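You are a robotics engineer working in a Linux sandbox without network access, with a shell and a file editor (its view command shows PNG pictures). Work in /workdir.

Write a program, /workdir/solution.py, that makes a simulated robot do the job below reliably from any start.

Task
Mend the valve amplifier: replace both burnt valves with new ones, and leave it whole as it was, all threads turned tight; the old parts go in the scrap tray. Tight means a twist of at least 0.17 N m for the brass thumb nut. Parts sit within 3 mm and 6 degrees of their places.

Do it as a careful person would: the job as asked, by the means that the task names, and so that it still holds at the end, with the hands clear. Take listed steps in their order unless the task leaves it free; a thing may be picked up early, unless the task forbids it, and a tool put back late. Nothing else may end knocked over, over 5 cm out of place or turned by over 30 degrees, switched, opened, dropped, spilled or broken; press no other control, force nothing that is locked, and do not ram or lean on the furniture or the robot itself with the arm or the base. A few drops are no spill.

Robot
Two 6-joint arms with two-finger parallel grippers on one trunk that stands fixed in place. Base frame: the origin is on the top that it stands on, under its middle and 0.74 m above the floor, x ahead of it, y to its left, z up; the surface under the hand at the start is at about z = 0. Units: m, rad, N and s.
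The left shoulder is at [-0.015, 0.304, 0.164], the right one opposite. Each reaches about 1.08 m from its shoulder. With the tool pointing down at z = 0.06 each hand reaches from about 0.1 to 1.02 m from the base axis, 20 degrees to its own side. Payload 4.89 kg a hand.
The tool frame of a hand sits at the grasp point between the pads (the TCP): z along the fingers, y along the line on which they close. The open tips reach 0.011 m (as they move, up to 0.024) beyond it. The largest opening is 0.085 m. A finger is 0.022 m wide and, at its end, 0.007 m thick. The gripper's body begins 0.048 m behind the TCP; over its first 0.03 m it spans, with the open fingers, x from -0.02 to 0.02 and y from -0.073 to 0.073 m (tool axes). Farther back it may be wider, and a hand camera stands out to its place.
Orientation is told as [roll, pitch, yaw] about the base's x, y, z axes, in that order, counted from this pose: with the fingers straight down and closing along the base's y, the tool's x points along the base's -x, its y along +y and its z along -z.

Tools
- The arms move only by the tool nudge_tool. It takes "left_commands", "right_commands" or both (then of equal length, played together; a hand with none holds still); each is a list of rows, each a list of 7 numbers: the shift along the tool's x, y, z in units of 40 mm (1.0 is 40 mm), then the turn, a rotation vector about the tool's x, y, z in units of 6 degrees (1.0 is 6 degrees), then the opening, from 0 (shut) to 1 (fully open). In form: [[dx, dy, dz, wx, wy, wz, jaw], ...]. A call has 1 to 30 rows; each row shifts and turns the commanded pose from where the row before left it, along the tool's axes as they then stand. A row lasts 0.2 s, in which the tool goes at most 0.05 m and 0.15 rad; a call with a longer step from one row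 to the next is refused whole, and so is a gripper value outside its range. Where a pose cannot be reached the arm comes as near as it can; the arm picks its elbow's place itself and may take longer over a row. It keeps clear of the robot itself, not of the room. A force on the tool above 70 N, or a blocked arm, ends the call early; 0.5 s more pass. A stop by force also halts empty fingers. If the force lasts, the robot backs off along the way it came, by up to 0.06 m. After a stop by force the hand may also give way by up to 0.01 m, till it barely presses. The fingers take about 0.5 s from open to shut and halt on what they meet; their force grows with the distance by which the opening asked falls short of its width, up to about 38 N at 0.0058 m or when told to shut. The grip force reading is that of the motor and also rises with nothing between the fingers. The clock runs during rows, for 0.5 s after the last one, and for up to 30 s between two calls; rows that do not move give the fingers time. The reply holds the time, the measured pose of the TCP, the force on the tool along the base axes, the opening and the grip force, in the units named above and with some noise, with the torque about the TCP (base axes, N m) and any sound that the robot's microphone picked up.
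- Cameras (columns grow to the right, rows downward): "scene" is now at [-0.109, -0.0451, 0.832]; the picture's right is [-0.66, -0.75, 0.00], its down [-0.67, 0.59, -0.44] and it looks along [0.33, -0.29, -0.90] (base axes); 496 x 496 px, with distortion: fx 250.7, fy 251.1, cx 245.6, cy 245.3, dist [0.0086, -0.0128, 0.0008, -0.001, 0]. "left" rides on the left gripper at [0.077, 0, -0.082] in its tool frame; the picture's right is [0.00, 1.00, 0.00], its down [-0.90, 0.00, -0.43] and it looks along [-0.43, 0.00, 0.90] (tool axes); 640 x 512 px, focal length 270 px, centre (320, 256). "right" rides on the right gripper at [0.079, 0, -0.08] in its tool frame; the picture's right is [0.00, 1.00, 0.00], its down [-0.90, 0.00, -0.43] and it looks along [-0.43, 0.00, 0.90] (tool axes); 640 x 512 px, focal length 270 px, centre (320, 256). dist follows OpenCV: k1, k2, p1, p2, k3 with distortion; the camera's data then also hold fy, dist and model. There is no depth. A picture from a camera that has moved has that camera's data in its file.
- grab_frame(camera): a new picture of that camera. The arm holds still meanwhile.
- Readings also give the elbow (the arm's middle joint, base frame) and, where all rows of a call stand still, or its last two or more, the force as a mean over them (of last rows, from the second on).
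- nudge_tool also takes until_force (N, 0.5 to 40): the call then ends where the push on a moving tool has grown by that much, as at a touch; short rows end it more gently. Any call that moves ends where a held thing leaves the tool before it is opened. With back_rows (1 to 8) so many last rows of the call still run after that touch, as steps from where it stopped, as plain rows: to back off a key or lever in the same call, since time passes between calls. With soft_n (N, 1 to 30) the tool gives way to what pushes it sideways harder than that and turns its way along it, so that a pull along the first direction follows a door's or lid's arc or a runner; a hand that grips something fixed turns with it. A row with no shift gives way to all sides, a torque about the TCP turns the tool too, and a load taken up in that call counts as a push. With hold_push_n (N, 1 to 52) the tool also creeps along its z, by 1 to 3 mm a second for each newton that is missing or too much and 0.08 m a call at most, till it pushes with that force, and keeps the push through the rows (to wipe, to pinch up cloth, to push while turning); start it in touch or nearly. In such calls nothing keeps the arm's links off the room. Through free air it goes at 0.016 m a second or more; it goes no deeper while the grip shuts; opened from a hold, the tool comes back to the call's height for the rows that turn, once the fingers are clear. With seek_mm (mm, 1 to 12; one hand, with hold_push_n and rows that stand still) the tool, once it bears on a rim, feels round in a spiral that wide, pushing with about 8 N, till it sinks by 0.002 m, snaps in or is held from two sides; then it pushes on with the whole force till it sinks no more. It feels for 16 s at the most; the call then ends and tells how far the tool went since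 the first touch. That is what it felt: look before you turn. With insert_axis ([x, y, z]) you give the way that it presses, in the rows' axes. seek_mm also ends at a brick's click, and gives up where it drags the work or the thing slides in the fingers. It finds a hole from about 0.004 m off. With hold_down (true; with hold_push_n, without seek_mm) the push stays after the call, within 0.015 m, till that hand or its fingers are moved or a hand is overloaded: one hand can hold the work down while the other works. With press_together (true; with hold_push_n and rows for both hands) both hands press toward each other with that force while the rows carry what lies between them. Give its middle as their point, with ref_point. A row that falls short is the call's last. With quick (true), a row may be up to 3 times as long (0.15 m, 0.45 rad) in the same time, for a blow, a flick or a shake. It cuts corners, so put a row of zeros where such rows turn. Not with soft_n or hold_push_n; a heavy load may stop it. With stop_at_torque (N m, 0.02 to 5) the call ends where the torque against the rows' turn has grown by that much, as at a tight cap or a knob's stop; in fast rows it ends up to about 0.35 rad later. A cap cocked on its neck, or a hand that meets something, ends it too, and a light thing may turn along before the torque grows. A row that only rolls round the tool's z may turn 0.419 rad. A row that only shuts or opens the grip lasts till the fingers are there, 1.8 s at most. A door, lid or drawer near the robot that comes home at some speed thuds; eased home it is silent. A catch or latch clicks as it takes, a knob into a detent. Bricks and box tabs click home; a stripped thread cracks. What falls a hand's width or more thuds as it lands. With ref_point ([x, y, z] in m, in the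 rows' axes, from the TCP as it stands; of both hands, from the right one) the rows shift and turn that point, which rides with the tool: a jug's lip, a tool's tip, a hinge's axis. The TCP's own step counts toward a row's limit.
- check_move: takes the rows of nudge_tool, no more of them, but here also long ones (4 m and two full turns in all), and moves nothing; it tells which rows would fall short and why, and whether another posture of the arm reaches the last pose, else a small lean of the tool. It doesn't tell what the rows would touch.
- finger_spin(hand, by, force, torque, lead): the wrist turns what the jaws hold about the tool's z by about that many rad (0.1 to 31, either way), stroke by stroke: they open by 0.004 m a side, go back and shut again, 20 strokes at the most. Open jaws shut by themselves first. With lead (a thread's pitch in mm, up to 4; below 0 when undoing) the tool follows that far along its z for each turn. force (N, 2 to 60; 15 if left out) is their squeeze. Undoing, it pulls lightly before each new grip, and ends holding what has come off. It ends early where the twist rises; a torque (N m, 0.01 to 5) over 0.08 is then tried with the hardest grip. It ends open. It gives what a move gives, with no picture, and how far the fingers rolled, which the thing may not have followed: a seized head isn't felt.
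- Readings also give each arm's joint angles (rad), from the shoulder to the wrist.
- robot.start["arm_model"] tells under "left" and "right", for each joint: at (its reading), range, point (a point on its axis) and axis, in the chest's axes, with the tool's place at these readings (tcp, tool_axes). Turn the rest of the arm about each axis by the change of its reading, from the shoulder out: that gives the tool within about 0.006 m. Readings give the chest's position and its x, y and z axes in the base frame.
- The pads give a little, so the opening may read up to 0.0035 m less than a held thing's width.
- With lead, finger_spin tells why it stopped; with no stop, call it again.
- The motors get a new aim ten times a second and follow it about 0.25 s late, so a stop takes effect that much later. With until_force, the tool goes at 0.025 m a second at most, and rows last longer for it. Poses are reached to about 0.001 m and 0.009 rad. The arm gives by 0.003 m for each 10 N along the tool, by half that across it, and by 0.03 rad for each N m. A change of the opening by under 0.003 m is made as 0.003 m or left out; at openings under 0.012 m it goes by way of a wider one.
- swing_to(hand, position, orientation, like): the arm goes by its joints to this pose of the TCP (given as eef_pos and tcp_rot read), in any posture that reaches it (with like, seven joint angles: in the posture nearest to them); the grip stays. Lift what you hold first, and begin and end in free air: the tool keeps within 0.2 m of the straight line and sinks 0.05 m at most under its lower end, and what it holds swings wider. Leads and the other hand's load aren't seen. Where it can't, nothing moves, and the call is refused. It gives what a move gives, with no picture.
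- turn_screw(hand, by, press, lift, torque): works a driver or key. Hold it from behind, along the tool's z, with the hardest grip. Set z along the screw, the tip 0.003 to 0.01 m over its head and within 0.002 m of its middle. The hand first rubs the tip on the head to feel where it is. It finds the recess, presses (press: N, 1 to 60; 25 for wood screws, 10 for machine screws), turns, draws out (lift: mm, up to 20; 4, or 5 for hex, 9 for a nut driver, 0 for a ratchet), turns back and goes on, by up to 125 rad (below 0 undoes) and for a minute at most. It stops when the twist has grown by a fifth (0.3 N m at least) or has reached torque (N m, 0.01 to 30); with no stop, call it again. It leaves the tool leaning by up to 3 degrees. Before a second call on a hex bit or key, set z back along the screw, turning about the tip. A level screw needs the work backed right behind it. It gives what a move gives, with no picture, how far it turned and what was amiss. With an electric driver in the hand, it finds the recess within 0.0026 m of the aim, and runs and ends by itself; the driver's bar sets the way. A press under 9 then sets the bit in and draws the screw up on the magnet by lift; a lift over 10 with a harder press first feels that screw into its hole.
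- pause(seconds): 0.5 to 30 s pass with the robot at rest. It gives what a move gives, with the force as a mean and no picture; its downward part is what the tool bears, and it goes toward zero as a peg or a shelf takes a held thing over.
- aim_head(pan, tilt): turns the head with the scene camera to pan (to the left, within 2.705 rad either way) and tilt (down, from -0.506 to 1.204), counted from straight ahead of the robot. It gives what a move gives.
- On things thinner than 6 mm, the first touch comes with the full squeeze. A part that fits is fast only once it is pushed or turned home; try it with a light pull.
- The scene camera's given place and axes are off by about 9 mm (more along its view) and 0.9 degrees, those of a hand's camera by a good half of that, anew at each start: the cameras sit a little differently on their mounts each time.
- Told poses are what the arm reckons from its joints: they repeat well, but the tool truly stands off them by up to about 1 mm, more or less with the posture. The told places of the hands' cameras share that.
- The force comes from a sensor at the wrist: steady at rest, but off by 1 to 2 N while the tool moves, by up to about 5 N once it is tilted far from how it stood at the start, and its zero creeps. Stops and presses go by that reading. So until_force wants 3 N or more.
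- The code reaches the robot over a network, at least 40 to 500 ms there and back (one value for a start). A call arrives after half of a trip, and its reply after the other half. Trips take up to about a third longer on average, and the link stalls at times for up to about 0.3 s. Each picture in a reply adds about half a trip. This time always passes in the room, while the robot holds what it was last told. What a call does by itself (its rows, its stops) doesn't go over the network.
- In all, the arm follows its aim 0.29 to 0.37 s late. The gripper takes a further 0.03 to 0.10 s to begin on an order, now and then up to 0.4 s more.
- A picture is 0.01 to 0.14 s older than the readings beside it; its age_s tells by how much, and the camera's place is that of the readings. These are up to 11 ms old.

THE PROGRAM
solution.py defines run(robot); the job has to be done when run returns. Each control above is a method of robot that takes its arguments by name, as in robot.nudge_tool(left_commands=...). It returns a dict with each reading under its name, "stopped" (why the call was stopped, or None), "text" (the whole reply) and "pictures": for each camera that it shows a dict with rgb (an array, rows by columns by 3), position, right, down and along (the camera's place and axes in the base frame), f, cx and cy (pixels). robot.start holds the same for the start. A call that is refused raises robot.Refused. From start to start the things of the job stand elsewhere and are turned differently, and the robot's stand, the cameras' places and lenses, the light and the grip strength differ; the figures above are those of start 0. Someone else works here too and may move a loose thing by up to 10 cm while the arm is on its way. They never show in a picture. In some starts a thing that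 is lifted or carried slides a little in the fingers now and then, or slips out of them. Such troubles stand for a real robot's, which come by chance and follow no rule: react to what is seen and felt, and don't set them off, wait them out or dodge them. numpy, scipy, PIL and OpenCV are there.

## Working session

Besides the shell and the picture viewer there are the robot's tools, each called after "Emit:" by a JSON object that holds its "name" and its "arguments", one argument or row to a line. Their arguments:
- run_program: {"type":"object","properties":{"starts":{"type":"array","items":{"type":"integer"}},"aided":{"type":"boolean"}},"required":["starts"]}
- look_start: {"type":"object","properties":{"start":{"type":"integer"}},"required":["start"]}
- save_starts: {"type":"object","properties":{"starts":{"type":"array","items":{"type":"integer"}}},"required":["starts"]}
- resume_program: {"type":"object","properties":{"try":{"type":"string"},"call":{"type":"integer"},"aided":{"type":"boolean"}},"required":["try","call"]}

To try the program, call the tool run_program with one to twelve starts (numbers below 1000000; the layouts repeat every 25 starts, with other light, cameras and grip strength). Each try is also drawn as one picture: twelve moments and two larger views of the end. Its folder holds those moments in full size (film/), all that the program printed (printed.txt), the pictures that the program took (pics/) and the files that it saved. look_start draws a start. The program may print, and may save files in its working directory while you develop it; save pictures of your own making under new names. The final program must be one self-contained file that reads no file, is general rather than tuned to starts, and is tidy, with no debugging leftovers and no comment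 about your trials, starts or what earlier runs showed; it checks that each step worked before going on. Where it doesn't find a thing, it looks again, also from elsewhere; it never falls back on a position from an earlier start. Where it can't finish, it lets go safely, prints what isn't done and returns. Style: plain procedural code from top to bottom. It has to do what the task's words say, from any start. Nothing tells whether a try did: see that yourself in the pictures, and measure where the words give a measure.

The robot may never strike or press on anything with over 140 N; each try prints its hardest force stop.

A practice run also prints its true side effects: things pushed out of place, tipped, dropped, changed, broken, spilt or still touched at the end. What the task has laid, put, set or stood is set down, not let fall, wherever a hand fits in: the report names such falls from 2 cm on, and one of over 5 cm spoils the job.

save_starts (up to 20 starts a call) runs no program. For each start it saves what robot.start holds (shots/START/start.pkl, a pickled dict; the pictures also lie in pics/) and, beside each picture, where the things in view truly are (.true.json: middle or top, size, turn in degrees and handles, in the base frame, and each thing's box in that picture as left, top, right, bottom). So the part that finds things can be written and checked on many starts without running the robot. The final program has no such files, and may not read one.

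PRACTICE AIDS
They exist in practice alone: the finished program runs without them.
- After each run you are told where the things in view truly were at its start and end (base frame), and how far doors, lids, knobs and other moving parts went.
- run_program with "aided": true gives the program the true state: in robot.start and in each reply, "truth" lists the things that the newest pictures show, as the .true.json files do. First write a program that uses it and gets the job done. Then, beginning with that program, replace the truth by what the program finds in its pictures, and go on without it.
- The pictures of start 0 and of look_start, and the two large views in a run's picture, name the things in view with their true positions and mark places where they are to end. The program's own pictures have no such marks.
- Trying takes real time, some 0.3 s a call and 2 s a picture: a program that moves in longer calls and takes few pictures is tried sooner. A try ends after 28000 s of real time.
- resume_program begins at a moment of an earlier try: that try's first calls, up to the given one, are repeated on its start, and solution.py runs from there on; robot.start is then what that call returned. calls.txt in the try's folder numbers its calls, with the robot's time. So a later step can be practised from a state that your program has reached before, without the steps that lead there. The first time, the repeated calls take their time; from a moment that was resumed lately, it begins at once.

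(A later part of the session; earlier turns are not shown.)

```bash
cd /workdir && cat src/d_see.py src/e_things.py
```

```text
# ---------------------------------------------------------------- seeing

def view_of(picture, on_hand):
    """A picture with its camera's frame and a mask of what the right arm does not hide."""
    axes = Rotation.from_matrix(np.column_stack([picture["right"], picture["down"], picture["along"]]))
    rgb = np.float32(picture["rgb"])
    view = {"told": frame(picture["position"], axes.as_matrix()), "on_hand": on_hand, "rgb": rgb,
            "open": np.ones(rgb.shape[:2], np.float32), "dist": picture.get("dist"),
            "focus": np.array([picture["f"], picture.get("fy", picture["f"])]),
            "middle": np.array([picture["cx"], picture["cy"]]) - 0.5}
    tools, links, radii, _ = arm_balls(np.delete(reading("joint angles"), 2))
    hand = hand_balls(float(reading("finger_gap")))[10:]
    centres = np.vstack([links[0, :40], apply(tools[0], hand[:, :3])]) - camera_of(view)[:3, 3]
    radii = np.r_[radii[:40] - 0.005, hand[:, 3] + 0.002]
    depth = rays_of(view) @ centres.T
    return masked(view, np.any((depth > 0) & (np.sum(centres ** 2, 1) - depth ** 2 < radii ** 2), 2))


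def camera_of(view, fix=None):
    return view["told"] @ (STATE["fix"] if fix is None else fix) if view["on_hand"] else view["told"]


def rays_of(view):
    """Directions of sight on a coarse grid over the picture."""
    rows, columns = view["open"].shape
    rays = np.dstack(np.meshgrid(np.arange(1.5, columns, 4), np.arange(1.5, rows, 4)))
    rays = np.dstack([(rays - view["middle"]) / view["focus"], np.ones(rays.shape[:2])])
    return rays / np.linalg.norm(rays, axis=2, keepdims=True) @ camera_of(view)[:3, :3].T


def masked(view, hidden):
    shown = cv2.resize(np.float32(~hidden), view["open"].shape[::-1], interpolation=cv2.INTER_NEAREST)
    return {**view, "open": view["open"] * shown}


def without(view, things):
    """The view with these things masked out."""
    eye = camera_of(view)[:3, 3]
    far = eye + 2 * rays_of(view)
    for place, boxes in things:
        view = masked(view, behind(eye, far, place, [bounds + [[-0.003], [0.003]] for bounds in boxes]))
    return view


def project(view, points, fix=None):
    local = apply(inverse(camera_of(view, fix)), points)
    ray = local[..., :2] / np.maximum(local[..., 2:], 1e-3)
    if view["dist"] is not None:
        square = np.minimum(np.sum(ray ** 2, -1, keepdims=True), 3)
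        ray = ray * (1 + view["dist"][0] * square + view["dist"][1] * square ** 2)
    return ray * view["focus"] + view["middle"]


def sample(image, pixels):
    """The image at these pixels; 0 outside."""
    flat_list = np.float32(pixels).reshape(-1, 2)
    padded = np.pad(flat_list, ((0, -len(flat_list) % 1024), (0, 0))).reshape(-1, 1024, 2)
    values = cv2.remap(image, padded, None, cv2.INTER_LINEAR)
    return values.reshape(-1, *image.shape[2:])[:len(flat_list)].reshape(pixels.shape[:-1] + image.shape[2:])


def behind(eye, points, place, boxes):
    """Which of the points a thing's boxes hide from an eye."""
    start, ends = apply(inverse(place), eye), apply(inverse(place), points)
    way = ends - start + 1e-9
    hidden = np.zeros(points.shape[:-1], bool)
    for low, high in boxes:
        a, b = (low + 0.0005 - start) / way, (high - 0.0005 - start) / way
        hidden |= np.minimum(a, b).max(-1) < np.minimum(np.maximum(a, b).min(-1), 1)
    return hidden


def in_sight(view, points, things):
    seen = sample(view["open"], project(view, points)) > 0.99
    for place, boxes in things:
        seen &= ~behind(camera_of(view)[:3, 3], points, place, boxes)
    return seen


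def patch(x, y, z, colour):
    """Rows (x, y, z, r, g, b) of a colour pattern."""
    return [(a, b, z, *colour) for a in np.atleast_1d(x) for b in np.atleast_1d(y)]


def likeness(view, pattern, spots):
    """How well the picture matches a pattern laid at each (x, y, yaw), from -1 to 1.

    What is brighter than the pattern's colours is cut down to them, which takes out glare.
    """
    pattern = np.array(pattern)
    ground = spots[:, :1] + 1j * spots[:, 1:2] + np.exp(1j * spots[:, 2:]) * (pattern[:, 0] + 1j * pattern[:, 1])
    pixels = project(view, np.dstack([ground.real, ground.imag, 0 * ground.real + pattern[:, 2]]))
    weight = np.float32(sample(view["open"], pixels) > 0.99)[..., None]
    count = weight.sum(1, keepdims=True) + 1e-6
    labs = [cv2.cvtColor(np.float32(rgb / 255), cv2.COLOR_RGB2Lab) for rgb in
            (np.minimum(sample(view["rgb"], pixels), pattern[:, 3:].max(0)), pattern[None, :, 3:])]
    seen, wanted = [weight * (lab - (weight * lab).sum(1, keepdims=True) / count) for lab in labs]
    product, mine, theirs = [np.sum(a * b, (1, 2)) for a, b in ((seen, wanted), (seen, seen), (wanted, wanted))]
    strength = np.sqrt(np.maximum(mine, 0.5 * theirs) * theirs) + 1e-6
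    return product / strength * np.minimum(count.ravel() / len(pattern) + 0.2, 1)


def search(view, pattern, area, step, yaws, wanted=1):
    """The best matches of a pattern within area (x0, x1, y0, y1), as (likeness, frame)."""
    spots = np.array(np.meshgrid(np.arange(*area[:2], step), np.arange(*area[2:], step), yaws)).reshape(3, -1).T
    spots = spots[sample(view["open"], project(view, spots * [1, 1, 0] + UP * pattern[0][2])) > 0]
    if not len(spots):
        return []
    scores = np.concatenate([likeness(view, pattern, part) for part in np.array_split(spots, len(spots) // 8000 + 1)])
    steps = np.array([step, step, np.ptp(yaws) / len(yaws)])
    around = np.array(np.meshgrid(*[np.linspace(-1, 1, 5)] * 3)).reshape(3, -1).T * steps
    matches = []
    for _ in range(wanted + 2):
        spot = spots[scores.argmax()]
        scores[np.linalg.norm(spots[:, :2] - spot[:2], axis=1) < 0.025] = -1
        for scale in (0.8, 0.4, 0.2):
            near = likeness(view, pattern, spot + around * scale)
            spot = spot + around[near.argmax()] * scale
        if all(np.linalg.norm(place[:2, 3] - spot[:2]) > 0.025 for _, place in matches):
            matches.append((near.max(), flat(spot[0], spot[1], 0, spot[2])))
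    return sorted(matches, key=lambda match: -match[0])[:wanted]


def edge(start, end, count, contrast):
    """Rows (point, direction, colour step from its right side to its left) along a straight edge."""
    points = np.linspace(start, end, count + 2)[1:-1]
    return np.hstack([points, np.tile([*np.subtract(end, start), *contrast], (count, 1))])


def rectangle(x0, x1, y0, y1, z, contrast, spacing=0.005):
    ends = np.array([[x0, y0, z], [x1, y0, z], [x1, y1, z], [x0, y1, z], [x0, y0, z]])
    return np.vstack([edge(a, b, int(np.linalg.norm(b - a) / spacing), contrast) for a, b in zip(ends, ends[1:])])


def circle(x, y, z, radius, contrast, count=24):
    angle = np.arange(count) * 2 * np.pi / count
    spokes = np.c_[np.cos(angle), np.sin(angle), 0 * angle]
    return np.hstack([[x, y, z] + radius * spokes, np.cross(UP, spokes), np.tile(contrast, (count, 1))])


def edges_at(place, edges):
    return np.hstack([apply(place, edges[:, :3]), edges[:, 3:6] @ place[:3, :3].T, edges[:, 6:]])


def find_edges(view, place, edges, reach, fix):
    """For each model edge: the pixel where the picture has it, its normal and its strength."""
    pixels = project(view, apply(place, edges[:, :3]), fix)
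    along = project(view, apply(place, edges[:, :3] + 1e-4 * edges[:, 3:6]), fix) - pixels
    along /= np.linalg.norm(along, axis=1, keepdims=True) + 1e-12
    normal = along[:, ::-1] * [1, -1]
    offsets = np.arange(-reach - 1.5, reach + 1.6, 0.5)
    line = pixels[:, None] + normal[:, None] * offsets[:, None]
    colours = sum(sample(view["rgb"], line + side * along[:, None]) for side in (-1.2, 0, 1.2)) / 3
    contrast = edges[:, 6:9] / np.linalg.norm(edges[:, 6:9], axis=1, keepdims=True)
    slope = np.einsum("ijk,ik->ij", colours[:, 4:] - colours[:, :-4], contrast)
    offsets = offsets[2:-2]
    peak = (np.sqrt(np.maximum(slope, 0)) * np.exp(-0.5 * (offsets / reach) ** 2))[:, 1:-1].argmax(1) + 1
    rows = np.arange(len(edges))
    for _ in range(2):
        peak = np.clip(peak + np.argmax([slope[rows, peak + side] for side in (-1, 0, 1)], 0) - 1, 1, len(offsets) - 2)
    a, b, c = (slope[rows, peak + side] for side in (-1, 0, 1))
    offset = offsets[peak] + 0.25 * np.clip((a - c) / np.minimum(a - 2 * b + c, -1e-6), -1, 1)
    return pixels + normal * offset[:, None], normal, np.where((b >= a) & (b >= c), b, 0)


def fit(views, outline, boxes, place, freedom, reaches=(8, 6, 4, 3, 2, 2), others=(), calibrate=False):
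    """Move a thing's frame till its edges lie on those in the pictures.

    outline gives the edges for an eye in the thing's frame; freedom is how far the thing may be off
    along and about its own axes. With calibrate, the hand camera's mounting is fitted too.
    Returns the frame and the share of the visible edges that were found where they belong.
    """
    scale = np.r_[freedom, np.array([0.005, 0.005, 0.005, 0.01, 0.01, 0.01]) * calibrate]
    free = np.flatnonzero(scale)
    change = np.zeros(12)

    def frames(values):
        return place @ frame(values[:3], values[3:6]), STATE["fix"] @ frame(values[6:9], values[9:])

    def misses(values):
        now, fix = frames(values)
        return np.concatenate([np.sum((project(view, apply(now, points), fix) - pixels) * normal, 1)
                               for view, points, pixels, normal, _ in found])

    for reach in reaches:
        now, fix = frames(change)
        found = []
        for view in views:
            edges = outline(apply(inverse(now), camera_of(view, fix)[:3, 3]))
            edges = edges[in_sight(view, apply(now, edges[:, :3]), [(now, boxes), *others])]
            if len(edges):
                found.append((view, edges[:, :3], *find_edges(view, now, edges, reach, fix)))
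        if not found:
            return place, 0.0
        trust = np.clip((np.concatenate([item[4] for item in found]) - 8) / 25, 0, 1)
        for _ in range(3):
            miss = misses(change)
            slopes = np.array([misses(change + 1e-3 * scale * np.eye(12)[i]) - miss for i in free]).T * 1e3
            weighted = slopes.T * trust / (1 + (miss / (0.25 * reach)) ** 2)
            change[free] -= scale[free] * np.linalg.solve(weighted @ slopes + np.eye(len(free)),
                                                          weighted @ miss + change[free] / scale[free])
    miss = misses(change)
    now, STATE["fix"] = frames(change)
    STATE["dev"] = (found, miss, trust)
    return now, np.sum((np.abs(miss) < 1.3) & (trust > 0.1)) / max(len(trust), 20)


GRID = np.dstack(np.meshgrid(np.arange(-0.1, 0.6, 0.004), np.arange(-1.2, 0.5, 0.004), 0.0))


def bare_wood(view):
    """Which cells of the bench a view shows, and which of those show plain wood."""
    rgb = cv2.GaussianBlur(view["rgb"], (0, 0), 1.0) + 1
    red, green, blue = rgb.transpose(2, 0, 1)
    warm = (red > 1.15 * green) & (green > 1.4 * blue) & (red > 110)
    usual = np.median(rgb[warm], axis=0) if warm.any() else np.array(WOOD)
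    tint = green / red - usual[1] / usual[0]
    glare = (red > 0.95 * usual[0]) & (tint > 0)
    wood = glare | (red > 0.42 * usual[0]) & (np.abs(tint) < 0.1) & (blue < 0.85 * green)
    steep = cv2.morphologyEx(np.log(green), cv2.MORPH_GRADIENT, np.ones((3, 3))) > 0.22
    pixels = project(view, GRID)
    shown = sample(view["open"], pixels) > 0.99
    return shown, shown & (sample(np.float32(wood & ~steep), pixels) > 0.5)


def map_bench(views):
    """Note how far each cell of the bench is from odds and ends, and from anything not seen to be free."""
    shown, wood = np.any([bare_wood(without(view, THINGS.values())) for view in views], axis=0)
    wood = cv2.medianBlur(np.uint8(wood), 3) > 0
    known = np.zeros_like(shown)
    for place, boxes in THINGS.values():
        known |= box_distance(GRID + 0.003 * UP, place, boxes) < 0.03
    for name, free in (("clutter", wood | known), ("unsure", wood)):
        STATE[name] = cv2.distanceTransform(np.uint8(free), cv2.DIST_L2, 5) * 0.004


def bench_distance(name, points):
    return sample(STATE[name], (points[..., :2] - GRID[0, 0, :2]) / 0.004)


# ---------------------------------------------------------------- the things of the job
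#
# A kind of thing has boxes that contain it, a colour pattern to find it by (with the step and the
# least likeness of that search), its edges for an eye, and the width and height at which the jaws
# take it. Its frame lies under its middle, with x along its length; a valve's frame lies at the
# tips of its pins, with z along the valve.

WOOD, RED, BLACK, GREY = (182, 135, 70), (105, 65, 55), (62, 57, 50), (140, 130, 115)
BRASS, YELLOW, BLUE, GREEN = (215, 160, 45), (150, 120, 50), (85, 100, 135), (75, 125, 65)
BROWN, WHITE, SOOT, ORANGE = (85, 48, 20), (170, 155, 135), (42, 36, 32), (205, 115, 55)
DARKER, LIGHTER, GOLDEN = (-0.8, -1, -0.4), (1, 1, 1), (1, 0.7, 0)
STUDS, SOCKETS = (-0.078, 0.078), (-0.044, 0.0, 0.044)
UPRIGHT = {"rest": np.eye(4), "freedom": (0.005, 0.005, 0, 0, 0, 0.05), "period": np.pi, "least": 0.45, "share": 0.5}

AMPLIFIER_EDGES = np.vstack(
    [rectangle(x - 0.0145, x + 0.0145, 0.065, 0.1124, 0.1065, LIGHTER, 0.004) for x in (-0.065, 0.065)]
    + [rectangle(-0.0855, 0.0855, -0.046, -0.0302, 0.055, (0.5, 1, -0.2), 0.007),
       rectangle(-0.1196, 0.1196, -0.0496, 0.1196, 0.054, DARKER, 0.012),
       circle(0, 0.091, 0.0945, 0.0117, (-0.6, 0.2, 1), 12)])
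CLOSED_EDGES = np.vstack([AMPLIFIER_EDGES, rectangle(-0.095, 0.095, -0.027, 0.027, 0.159, DARKER, 0.01)]
                         + [circle(x, 0, 0.172, 0.0121, GOLDEN, 20) for x in STUDS])
AMPLIFIER = {
    **UPRIGHT,
    "boxes": [box(-0.119, 0.119, -0.049, 0.119, 0, 0.053), box(0.07, 0.1, -0.065, -0.049, 0.01, 0.042),
              box(-0.1, -0.03, 0.066, 0.112, 0.05, 0.105), box(0.03, 0.1, 0.066, 0.112, 0.05, 0.105),
              box(-0.011, 0.011, 0.08, 0.102, 0.05, 0.094)]
    + [box(x - 0.005, x + 0.005, -0.005, 0.005, 0.05, 0.171) for x in STUDS],
    "pattern": patch((-0.111, 0.111), (-0.035, 0.0, 0.04, 0.08, 0.11), 0.055, RED)
    + patch((-0.08, -0.04, 0.0, 0.04, 0.08), 0.052, 0.055, RED)
    + patch((-0.07, -0.035, 0.0, 0.035, 0.07), -0.038, 0.055, YELLOW)
    + patch((-0.065, 0.065), (0.074, 0.089, 0.104), 0.106, GREY)
    + patch((-0.09, -0.04, 0.04, 0.09), (0.078, 0.1), 0.104, BLACK)
    + patch((-0.004, 0.004), (0.087, 0.095), 0.095, BLUE)
    + patch((-0.132, 0.132), (-0.03, 0.03, 0.09), 0.054, WOOD)
    + patch((-0.09, -0.02, 0.05), (-0.062, 0.14), 0.054, WOOD),
    "edges": lambda eye: AMPLIFIER_EDGES, "step": 0.012, "period": 2 * np.pi, "least": 0.3, "width": 0.07}
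CLOSED_PATTERN = (AMPLIFIER["pattern"] + patch((-0.055, -0.02, 0.02, 0.055), (-0.016, 0.016), 0.159, BLACK)
                  + patch((-0.084, -0.072, 0.072, 0.084), (-0.005, 0.005), 0.172, BRASS))

CAGE = {
    **UPRIGHT,
    "boxes": [box(-0.095, 0.095, -0.027, 0.027, 0, 0.104), box(-0.025, 0.025, -0.006, 0.006, 0.104, 0.124)],
    "pattern": patch((-0.088, -0.06, -0.03, 0.03, 0.06, 0.088), (-0.02, 0.02), 0.104, BLACK)
    + patch((-0.085, -0.03, 0.03, 0.085), (-0.036, 0.036), 0.104, WOOD)
    + patch((-0.104, 0.104), (-0.015, 0.015), 0.104, WOOD),
    "edges": lambda eye: rectangle(-0.095, 0.095, -0.027, 0.027, 0.104, (-1, -0.4, -0.2), 0.004),
    "step": 0.008, "width": 0.012, "grip": 0.131}

BAR = {
    **UPRIGHT,
    "boxes": [box(-0.088, 0.088, -0.01, 0.01, 0, 0.012)],
    "pattern": patch((-0.085, -0.068, -0.035, 0.0, 0.035, 0.068, 0.085), (-0.006, 0.006), 0.012, ORANGE)
    + patch((-0.08, -0.04, 0.0, 0.04, 0.08), (-0.018, 0.018), 0.006, WOOD)
    + patch((-0.096, 0.096), (-0.005, 0.005), 0.006, WOOD),
    "edges": lambda eye: np.vstack([rectangle(-0.088, 0.088, -0.01, 0.01, 0.012, (1, -1, -0.6), 0.004)]
                                   + [circle(x, 0, 0.012, 0.004, (-1, -0.4, 0), 16) for x in STUDS]),
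    "step": 0.006, "width": 0.02, "grip": 0.026}

NUT = {
    **UPRIGHT,
    "boxes": [box(-0.012, 0.012, -0.012, 0.012, 0, 0.013)],
    "pattern": [(*row[:3], *BRASS) for row in circle(0, 0, 0.013, 0.008, LIGHTER, 10)]
    + [(*row[:3], *WOOD) for row in circle(0, 0, 0.006, 0.019, LIGHTER, 10)] + 2 * patch(0, 0, 0.013, BROWN),
    "edges": lambda eye: np.vstack([circle(0, 0, 0.013, 0.0121, (1, 0.7, -1), 24), circle(0, 0, 0.013, 0.0032, DARKER, 12)]),
    "freedom": (0.005, 0.005, 0, 0, 0, 0), "step": 0.003, "period": 0, "width": 0.025, "grip": 0.027}

TRAY = {
    **UPRIGHT,
    "boxes": [box(-0.055, 0.055, -0.075, 0.075, 0, 0.004)]
    + [box(x - 0.002, x + 0.002, -0.075, 0.075, 0, 0.032) for x in (-0.053, 0.053)]
    + [box(-0.055, 0.055, y - 0.002, y + 0.002, 0, 0.032) for y in (-0.073, 0.073)],
    "pattern": patch((-0.048, 0.048), np.linspace(-0.068, 0.068, 5), 0.03, GREEN)
    + patch((-0.025, 0.025), (-0.068, -0.03, 0.03, 0.068), 0.03, GREEN)
    + patch((-0.064, 0.064), (-0.06, -0.02, 0.02, 0.06), 0.026, WOOD)
    + patch((-0.035, 0.0, 0.035), (-0.084, 0.084), 0.026, WOOD),
    "edges": None, "step": 0.01, "least": 0.6}

HOLDER = {
    **UPRIGHT,
    "boxes": [box(-0.03, 0.03, -0.07, 0.07, 0, 0.022)],
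    "pattern": [row for y in (-0.035, 0.035) for row in patch((-0.005, 0.005), (y - 0.005, y + 0.005), 0.022, BROWN)
                + patch((-0.017, 0.017), (y - 0.012, y, y + 0.012), 0.022, WOOD) + patch(0, (y - 0.017, y + 0.017), 0.022, WOOD)],
    "edges": None, "step": 0.006, "least": 0.8}

LEAFLET_PATTERN = (patch(0, np.linspace(-0.195, 0.195, 9), 0.008, BROWN) + patch(0, np.linspace(-0.195, 0.195, 5), 0.085, BROWN)
                   + patch(-0.008, np.linspace(-0.195, 0.195, 9), 0, WOOD) + patch(0.012, np.linspace(-0.195, 0.195, 5), 0.115, WHITE))


def valve_edges(eye):
    """The outline of a valve's base and of its dome."""
    facing = flat(0, 0, 0, np.arctan2(eye[1], eye[0]))
    graze = np.arccos(min(0.016 / np.hypot(*eye[:2]), 1))
    x, y = 0.016 * np.cos(graze), 0.016 * np.sin(graze)
    sides = [edge((x, y, 0.014), (x, y, 0.03), 7, DARKER), edge((x, -y, 0.03), (x, -y, 0.014), 7, DARKER)]
    rim = circle(0, 0, 0.014, 0.016, DARKER, 40)
    rim = rim[rim[:, 0] > x] if eye[2] > 0.014 else rim[rim[:, 0] < x] * [1, 1, 1, -1, -1, -1, 1, 1, 1]
    slant = frame((0, 0, 0.068), (0, np.arctan2(np.hypot(*eye[:2]), eye[2] - 0.068), 0))
    dome = edges_at(slant, circle(0, 0, 0.001, 0.012, DARKER, 32))
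    return edges_at(facing, np.vstack([*sides, rim, dome[dome[:, 2] > 0.067]]))


VALVE = {
    "boxes": [box(-0.007, 0.007, -0.007, 0.007, 0, 0.014), box(-0.0145, 0.0145, -0.0145, 0.0145, 0.014, 0.081)],
    "pattern": patch((-0.024, -0.019, -0.014), (-0.012, -0.004, 0.004, 0.012), 0.017, SOOT)
    + patch((-0.002, 0.006, 0.014), (-0.005, 0.005), 0.016, BLACK) + patch((0.026, 0.032), (-0.007, 0.007), 0.016, SOOT)
    + patch((-0.024, -0.015), (-0.021, 0.021), 0.016, WOOD) + patch((-0.004, 0.005, 0.014, 0.032), (-0.016, 0.016), 0.016, WOOD)
    + patch((-0.038, 0.046), (-0.01, 0.01), 0.016, WOOD),
    "rest": frame((-0.041, 0, 0.0174), (0, np.radians(92.6), 0)), "freedom": (0, 0.005, 0.005, 0.1, 0, 0),
    "edges": valve_edges, "step": 0.007, "period": 2 * np.pi, "least": 0.5, "share": 0.5, "width": 0.0285, "grip": 0.07}

SEATS = {"cage": flat(0, 0, 0.055), "bar": flat(0, 0, 0.142),
         **{f"nut {i}": flat(x, 0, 0.159) for i, x in enumerate(STUDS)},
         **{f"valve {i}": flat(x, 0, 0.058) for i, x in enumerate(SOCKETS)}}
SPARES = ("spare 0", "spare 1")
MEETING = flat(0.33, -0.03, 0.36, -1.0) @ frame(turn=(0, np.pi / 2, 0))     # the left hand, holding a valve upright
IN_LEFT_HAND = frame((0.019, 0, 0.011), (0, -np.pi / 2, 0))
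KINDS = {"amplifier": AMPLIFIER, "cage": CAGE, "bar": BAR, "nut": NUT, "tray": TRAY, "holder": HOLDER,
         "valve": VALVE, "spare": VALVE}


def kind_of(name):
    return KINDS[name.split()[0]]


def put(name, place):
    """Note where a thing is; what is mounted on the amplifier goes with it."""
    THINGS[name] = (place, kind_of(name)["boxes"])
    if name == "amplifier":
        for part, seat in MOUNTED.items():
            put(part, place @ seat)


def put_leaflet(front):
    """The leaflets stand in a row behind the work, each a board leaning back on a block."""
    THINGS["leaflet block"] = (flat(front, 0), [box(0, 0.5, -2, 2, 0, 0.105)])
    THINGS["leaflet"] = (frame((front, 0, 0.1), (0, 0.6, 0)), [box(0, 0.3, -2, 2, 0, 0.33)])


def place_of(name):
    return THINGS[name][0]


def whole(name):
    """A thing's boxes, with those of the parts on it, and all the other things."""
    parts = MOUNTED if name == "amplifier" else {}
    boxes = kind_of(name)["boxes"] + [bounds + seat[:3, 3] for part, seat in parts.items()
                                      for bounds in kind_of(part)["boxes"]]
    others = [thing for other, thing in THINGS.items() if other != name and other not in parts]
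    if STATE["held"] and STATE["held"]["name"] != name:
        others.append((measured() @ STATE["held"]["grip"], kind_of(STATE["held"]["name"])["boxes"]))
    return boxes, others


def hold(name, grip):
    """Note that a thing is in the right hand, at this frame in the tool's frame."""
    THINGS.pop(name, None)
    MOUNTED.pop(name, None)
    balls = balls_of(kind_of(name)["boxes"])
    STATE["held"] = {"name": name, "grip": grip, "balls": np.c_[apply(grip, balls[:, :3]), balls[:, 3]]}
```

```bash
cd /workdir && cat src/f_find.py src/g_hand.py
```

```text
# ---------------------------------------------------------------- finding the things

def look():
    play([STATE["tool"]] * 2)
    return view_of(STATE["robot"].grab_frame(camera="right")["pictures"]["right"], True)


def shows(tool, point, others):
    """Whether the camera would see a point from this tool frame."""
    joints, camera = joints_for(tool), tool @ CAMERA_MOUNT
    x, y, depth = apply(inverse(camera), point)
    if joints is None or abs(x) > 0.8 * depth or not -0.7 * depth < y < 0.15 * depth:
        return False
    _, centres, radii, link = arm_balls(joints)
    sight = np.linspace(camera[:3, 3], point, 20)
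    blocked = np.linalg.norm(sight[:, None] - centres[0, link < 5], axis=2) < radii[link < 5] + 0.01
    return not blocked.any() and not any(behind(sight[0], sight[-1:], *thing)[0] for thing in others)


def views_of(point, height, others=()):
    """Look at a point from one side after another, from about this height above it."""
    bearing = np.arctan2(*(point[:2] - FOOT)[::-1])
    for yaw in bearing + np.array([0, -1.4, 1.4, -2.6, 2.6]):
        for out, up, lean in ((0, 0, 0), (0.06, 0, 0), (0, 0.06, 0), (0.11, 0.06, 0), (-0.06, 0.06, 0), (0, 0, -0.4), (0, 0, 0.4)):
            x, y, z = point + [out * np.cos(bearing), out * np.sin(bearing), 0]
            tool = backed(from_above(x, y, z, yaw, lean), height + up) @ frame((-0.02, 0, 0))
            if shows(tool, point, others) and travel(tool):
                yield look()
                break


def matches(name, view, around, spread, wanted=3):
    """Where a picture shows something like this thing near a frame, as (likeness, frame)."""
    kind = kind_of(name)
    ground = around @ inverse(kind["rest"])
    x, y = ground[:2, 3]
    yaws = yaw_of(ground) + np.arange(-kind["period"] / 2, kind["period"] / 2 + 1e-3, 0.17)
    found = search(without(view, whole(name)[1]), kind["pattern"], (x - spread, x + spread, y - spread, y + spread),
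                   kind["step"], yaws, wanted)
    return [(score, place @ kind["rest"]) for score, place in found if score > kind["least"]]


def measure(name, view, place):
    """Fit a thing's edges from this frame on. Where they are found, its place is noted."""
    kind = kind_of(name)
    if kind["edges"]:
        boxes, others = whole(name)
        place, share = fit([view], kind["edges"], boxes, place, kind["freedom"], others=others)
        if share < kind["share"]:
            return False
    put(name, place)
    return True


def locate(name, view, spread=0.02):
    """Find a thing in a picture, near its last place."""
    if name == "amplifier" and measure(name, view, place_of(name)):
        return True
    return any(measure(name, view, place) for _, place in matches(name, view, place_of(name), spread))


def find(name):
    """Look for a thing that is not where it was, farther and farther around."""
    point = apply(place_of(name), np.mean(kind_of(name)["boxes"][0], axis=0))
    for height, spread in ((0.2, 0.13), (0.3, 0.16), (0.4, 0.3)):
        for view in views_of(point, height):
            if locate(name, view, spread):
                return
    raise Trouble(f"the {name} is not to be found")


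def measure_held(view):
    """See how the thing in the hand really sits."""
    name, grip = STATE["held"]["name"], STATE["held"]["grip"]
    kind, tool = kind_of(name), measured()
    place, share = fit([view], kind["edges"], kind["boxes"], tool @ grip, (0.004, 0.0005, 0.004, 0.002, 0.05, 0.002),
                       (14, 10, 8, 6, 4, 3, 2, 2))
    if share > 0.4:
        hold(name, inverse(tool) @ place)


def views_around():
    """Pictures from the start, then from higher up and from the head, without swinging the shoulder."""
    robot = STATE["robot"]
    yield STATE["first view"]
    heading = reading("joint angles")[0]
    for out, yaw in ((0.3, 0), (0.3, -1.3), (0.3, 1.3), (0.42, 0), (0.2, 0)):
        x, y, _ = apply(flat(*FOOT, 0, heading), (out, 0.134, 0))
        if travel(from_above(x, y, 0.46, yaw)):
            yield look()
    for pan in (-0.4, -1.0):
        STATE["reply"] = robot.aim_head(pan=pan, tilt=1.05)
        yield view_of(robot.grab_frame(camera="scene")["pictures"]["scene"], False)


def calibrate(place):
    """Measure the closed amplifier from all sides, and with it how the camera sits on the hand."""
    MOUNTED.update(SEATS)
    put("amplifier", place)
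    boxes = whole("amplifier")[0]
    facing = yaw_of(place) + np.pi / 2
    high = [(0.05, 0.44, yaw, 0) for yaw in (0, 1.4, -1.4)]
    low = [(0.025, z, facing + turn, ahead) for turn, z, ahead in
           ((0, 0.25, 0.05), (1.57, 0.28, 0.05), (-1.57, 0.28, 0.05), (2.6, 0.25, 0), (-2.6, 0.25, 0))]
    views, STATE["fix"] = [], np.eye(4)
    for stations, least in ((high, 0.45), (low, 0.65)):
        for back, z, yaw, ahead in stations:
            x, y, _ = apply(place, (0, back, 0))
            if travel(from_above(x + ahead * np.cos(yaw), y + ahead * np.sin(yaw), z, yaw)):
                views.append(look())
        place, share = fit(views, lambda eye: CLOSED_EDGES, boxes, place, (0.02, 0.02, 0, 0, 0, 0.1),
                           (14, 12, 10, 8, 6, 4, 3, 2, 2), calibrate=True)
        put("amplifier", place)
        if share < least:
            return False
    STATE["bench views"] = views[:3]
    return True


def find_amplifier():
    for _ in range(3):
        best = (0, None)
        for view in views_around():
            found = search(view, CLOSED_PATTERN, (0.1, 0.44, -0.9, 0.1), 0.012, np.radians(np.arange(-180, 180, 10)))
            best = max([best, *found], key=lambda match: match[0])
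            if best[0] > 0.72:
                break
        if best[1] is not None and calibrate(best[1]):
            return
        STATE["first view"] = look()
    raise Trouble("the amplifier is not to be found")


def survey(side):
    """Look over the bench beside the amplifier (left 1, right -1), and note what lies and stands there."""
    y = place_of("amplifier")[1, 3]
    views = list(islice(views_of(np.array([0.28, y + side * 0.24, 0]), 0.42), 2))
    STATE["bench views"] += views
    views = STATE["bench views"][:3] + views
    fronts = [match for view in views for match in search(view, LEAFLET_PATTERN, (0.4, 0.6, y - 0.2, y + 0.2), 0.006, [0.0])]
    score, front = max(fronts, key=lambda match: match[0], default=(0, None))
    if score > 0.7:
        put_leaflet(front[0, 3] - 0.002)
    for name in {"tray", "holder"} - set(THINGS):
        found = [match for view in views for match in matches(name, view, flat(0.28, y + side * 0.24), 0.22, 1)]
        if found:
            put(name, max(found, key=lambda match: match[0])[1])
    map_bench(STATE["bench views"])
    return views


def find_spares(views):
    """Look closely at whatever may be a new valve in these pictures, till both are known."""
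    around = flat(0.28, place_of("amplifier")[1, 3] - 0.17) @ VALVE["rest"]
    found = [match for view in views for match in matches("spare", view, around, 0.24, 4)]
    tried = [place_of(name) for name in SPARES if name in THINGS]
    for _, place in sorted(found, key=lambda match: -match[0]):
        missing = [name for name in SPARES if name not in THINGS]
        middle = apply(place, (0, 0, 0.045))
        if not missing or any(np.linalg.norm(apply(other, (0, 0, 0.045)) - middle) < 0.025 for other in tried):
            continue
        tried.append(place)
        put(missing[0], place)
        if not any(locate(missing[0], view, 0.03) for view in islice(views_of(middle, 0.13, whole(missing[0])[1]), 2)):
            del THINGS[missing[0]]
    map_bench(STATE["bench views"])


# ---------------------------------------------------------------- handling

def holding():
    """The name of what the right hand holds, or None."""
    return STATE["held"] and STATE["held"]["name"]


def check_hold():
    if reading("finger_gap") < kind_of(holding())["width"] - 0.006:
        raise Trouble(f"the {holding()} has slipped out of the fingers")


def is_lying(name):
    return abs(place_of(name)[2, 2]) < 0.5


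def wrist_turn(tool):
    joints = joints_for(tool)
    return np.pi if joints is None else abs(joints[5])


def lying_grip(along, lean, side, turn, offset=0.0, skew=0.0):
    """A grip across a lying valve. A skew one turns the valve as the jaws close."""
    depth = (0.0123 - 0.011 * abs(np.sin(lean)) - 0.027 * abs(side)) / np.cos(lean)
    point = inverse(VALVE["rest"]) @ frame((along - 0.041, 0, 0.0148))
    hand = backed(frame(turn=(0, lean, 0)) @ from_above(0, 0, 0, turn), 0.0236 - depth)
    width = 0.032 if along < 0.045 else 0.0285
    return {"tool": point @ flat(0, offset, 0, skew) @ frame(turn=(side, 0, 0)) @ hand, "held": inverse(point @ hand),
            "gap": (width + 0.022 * abs(np.sin(skew))) / np.cos(skew) + 0.011,
            "handy": along > 0.05 and lean > -0.1 and not skew}


def grips_for(name):
    """The ways to take a thing, in the order of liking, each with the tool's frame in the thing's."""
    kind = kind_of(name)
    if is_lying(name):
        handy = [lying_grip(along, lean, side, turn, offset) for offset, side, along, lean, turn in
                 product((0, 0.0035, -0.0035), (0, 0.22, -0.22), (0.058, 0.052, 0.064), (0.15, 0, 0.35, 0.55), (0, np.pi))]
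        return handy + [lying_grip(along, lean, side, turn, 0, skew) for skew, side, along, lean, turn in
                        product((0, 0.4, -0.4, 0.7, -0.7), (0, 0.22, -0.22), (0.042, 0.058, 0.022),
                                (0, -0.3, 0.3, -0.55, 0.55, -0.8, 0.8), (0, np.pi))]
    tools = [from_above(0, 0, kind["grip"], turn) for turn in (np.arange(12) * np.pi / 6 if kind is NUT else (0, np.pi))]
    return [{"tool": tool, "held": inverse(tool), "gap": kind["width"] + 0.016}
            for tool in sorted(tools, key=lambda tool: wrist_turn(place_of(name) @ tool))]


def usable_grips(name, suits=lambda grip: True):
    """The grips that leave the hand room, then those that are tight."""
    tight = []
    for grip in filter(suits, grips_for(name)):
        room = room_at(place_of(name) @ grip["tool"], grip["gap"], (name,))
        if room > (0.003 if is_lying(name) else 0.001):
            yield grip
        elif room > -0.002:
            tight.append((room, grip))
    yield from (grip for _, grip in sorted(tight, key=lambda item: -item[0]))


def close_in(name, suits=lambda grip: True):
    """Put the open fingers round a thing, after a last look at where it is now. Returns the grip."""
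    target = "amplifier" if name in MOUNTED else name
    for _ in range(5):
        before = place_of(name)
        grips = islice(usable_grips(name, suits), 5)
        grip = next((grip for grip in grips if travel(backed(before @ grip["tool"], HOVER), grip["gap"])), None)
        if grip is None:
            raise Trouble(f"the hand cannot get at the {name}")
        if not locate(target, look()):
            find(target)
            continue
        goal = place_of(name) @ grip["tool"]
        distance, angle = apart(before @ grip["tool"], goal)
        if distance < 0.006 and angle < 0.1 and room_at(goal, grip["gap"], (name,)) > -0.002:
            slide(backed(goal, HOVER - 0.005))
            if not slide(goal, 0.005, until_force=6):
                return grip
            slide(backed(goal, HOVER))
    raise Trouble(f"the fingers did not get round the {name}")


def take(name, height, suits=lambda grip: True):
    """Grip a thing and lift it by this height, unless the hand has it already."""
    if holding() == name:
        return
    grip = close_in(name, suits)
    if abs(set_jaws(0) - kind_of(name)["width"] - 0.001) > 0.0055:
        set_jaws(grip["gap"])
        slide(backed(STATE["tool"], HOVER))
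        raise Trouble(f"the jaws did not close on the {name}")
    hold(name, grip["held"])
    STATE["handy"] = grip.get("handy")
    rise(0.02, 0.003)
    check_hold()
    rise(height - 0.02, 0.012)
    check_hold()


def tool_for(place):
    """The tool frame that brings the held thing to this frame."""
    return place @ inverse(STATE["held"]["grip"])


def carry(place):
    """Take the held thing to a frame through free air; False where there is no way."""
    done = travel(tool_for(place))
    check_hold()
    return done


def lower(place, first=0.0):
    """Bring the held thing down on a frame, slowly from the height of its first touch on.

    Returns how far above that frame it has come to rest.
    """
    goal = tool_for(place)
    if not slide(shifted(goal, UP * (first + 0.004)), 0.005, until_force=6):
        slide(shifted(goal, UP * -0.004), 0.001, until_force=4)
    check_hold()
    return measured()[2, 3] - goal[2, 3]


def release(place):
    """Let go of the held thing, which stays at this frame, and draw the hand back."""
    name, STATE["held"] = holding(), None
    put(name, place)
    set_jaws(kind_of(name)["width"] + 0.016)
    slide(backed(STATE["tool"], HOVER), 0.012)


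def free_spots(name):
    """Frames on the bare bench where a part is out of the way of the work, best first."""
    kind = kind_of(name)
    extent = apply(kind["rest"], np.vstack([corners(bounds) for bounds in kind["boxes"]]))
    low, high = extent.min(0), extent.max(0)
    tall = high[2] > 0.05
    room, slack = STATE["unsure"].copy(), np.full(GRID.shape[:2], 0.1)
    for other, (place, boxes) in THINGS.items():
        away = box_distance(GRID + 0.01 * UP, place, boxes)
        room = np.minimum(room, away)
        if other in SPARES or other == "tray" and tall:
            slack = np.minimum(slack, away)
    if tall:
        room = np.minimum(room, np.linalg.norm(GRID[..., :2] - FOOT, axis=2) - SHOULDER_SWEEP + 0.01)
    x, y = place_of("amplifier")[:2, 3]
    spots = np.array(list(product(np.arange(0.06, 0.46, 0.01), y + np.arange(-0.4, 0.4, 0.01), np.arange(24) * np.pi / 12)))
    outline = np.array([a + 1j * b for a in np.linspace(low[0], high[0], 9) for b in (low[1], high[1])] + [0.02j, -0.02j])
    points = spots[:, :1] + 1j * spots[:, 1:2] + np.exp(1j * spots[:, 2:]) * outline
    cells = (np.dstack([points.real, points.imag]) - GRID[0, 0, :2]) / 0.004
    room, slack = [sample(np.float32(field), cells).min(1) for field in (room, slack)]
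    worth = 2 * np.minimum(room, 0.03) + slack - 0.08 * np.hypot(spots[:, 0] - x, spots[:, 1] - y)
    return [flat(*spots[i, :2], 0, spots[i, 2]) @ kind["rest"] for i in np.argsort(-worth)[:4000:3] if room[i] > 0.006]


def set_aside(name, height):
    """Take a part off the amplifier and set it down on the bench."""
    take(name, height)
    THINGS.pop("room for the " + name, None)
    again = lying_grip(0.058, 0.15, 0, 0)["tool"] if kind_of(name) is VALVE else inverse(STATE["held"]["grip"])
    spots = (spot for spot in free_spots(name)
             if min(room_at(tool, 0.045, load=load_balls()) for tool in (tool_for(spot), spot @ again)) > 0.005)
    spot = next((spot for spot in islice(spots, 8) if carry(shifted(spot, 0.04 * UP))), None)
    if spot is None:
        raise Trouble(f"there is no room to set the {name} down")
    measure_held(look())
    if lower(spot) > 0.005:
        THINGS[f"something {len(THINGS)}"] = (spot, kind_of(name)["boxes"])
        rise(HOVER)
        raise Trouble(f"something lies where the {name} was to go")
    release(spot)


def line_up(seat, heights):
    """Bring the held thing over its seat on the amplifier, looking at both from each height."""
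    for _ in range(4):
        before = place_of("amplifier")
        if not carry(shifted(before @ seat, UP * heights[0])):
            raise Trouble(f"the {holding()} cannot be brought to the amplifier")
        view = look()
        if not locate("amplifier", view):
            find("amplifier")
        elif apart(before, place_of("amplifier"))[0] < 0.006:
            break
    else:
        raise Trouble("the amplifier does not stay in sight")
    for height in heights:
        measure_held(view)
        slide(tool_for(shifted(place_of("amplifier") @ seat, UP * (height + 0.002))), 0.005, until_force=6)
        check_hold()
        if height != heights[0]:
            view = look()
            measure("amplifier", view, place_of("amplifier"))
    measure_held(view)


def seat_on(seat, first, deep):
    """Lower the held thing on its seat, trying around it, till it is less than deep above it."""
    for x, y in ((0, 0), (0, 0), (0, 1), (0, -1), (1, 0), (-1, 0), (1, 1), (-1, -1), (1, -1), (-1, 1), (0, 2), (0, -2)):
        place = place_of("amplifier") @ seat @ flat(0.0012 * x, 0.0012 * y)
        slide(tool_for(shifted(place, UP * (first + 0.005))), 0.004)
        if lower(place, first) < deep:
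            return
        slide(tool_for(shifted(place, UP * (first + 0.006))), 0.004)
        view = look()
        measure("amplifier", view, place_of("amplifier"))
        measure_held(view)
    raise Trouble(f"the {holding()} does not go into its place")


def fits_at(seat):
    """A test for grips: does the hand have room at this seat with the grip?"""
    return lambda grip: room_at(place_of("amplifier") @ seat @ grip["tool"], 0.045, list(MOUNTED)) > -0.001


def mount(name, seat):
    release(place_of("amplifier") @ seat)
    MOUNTED[name] = seat
```

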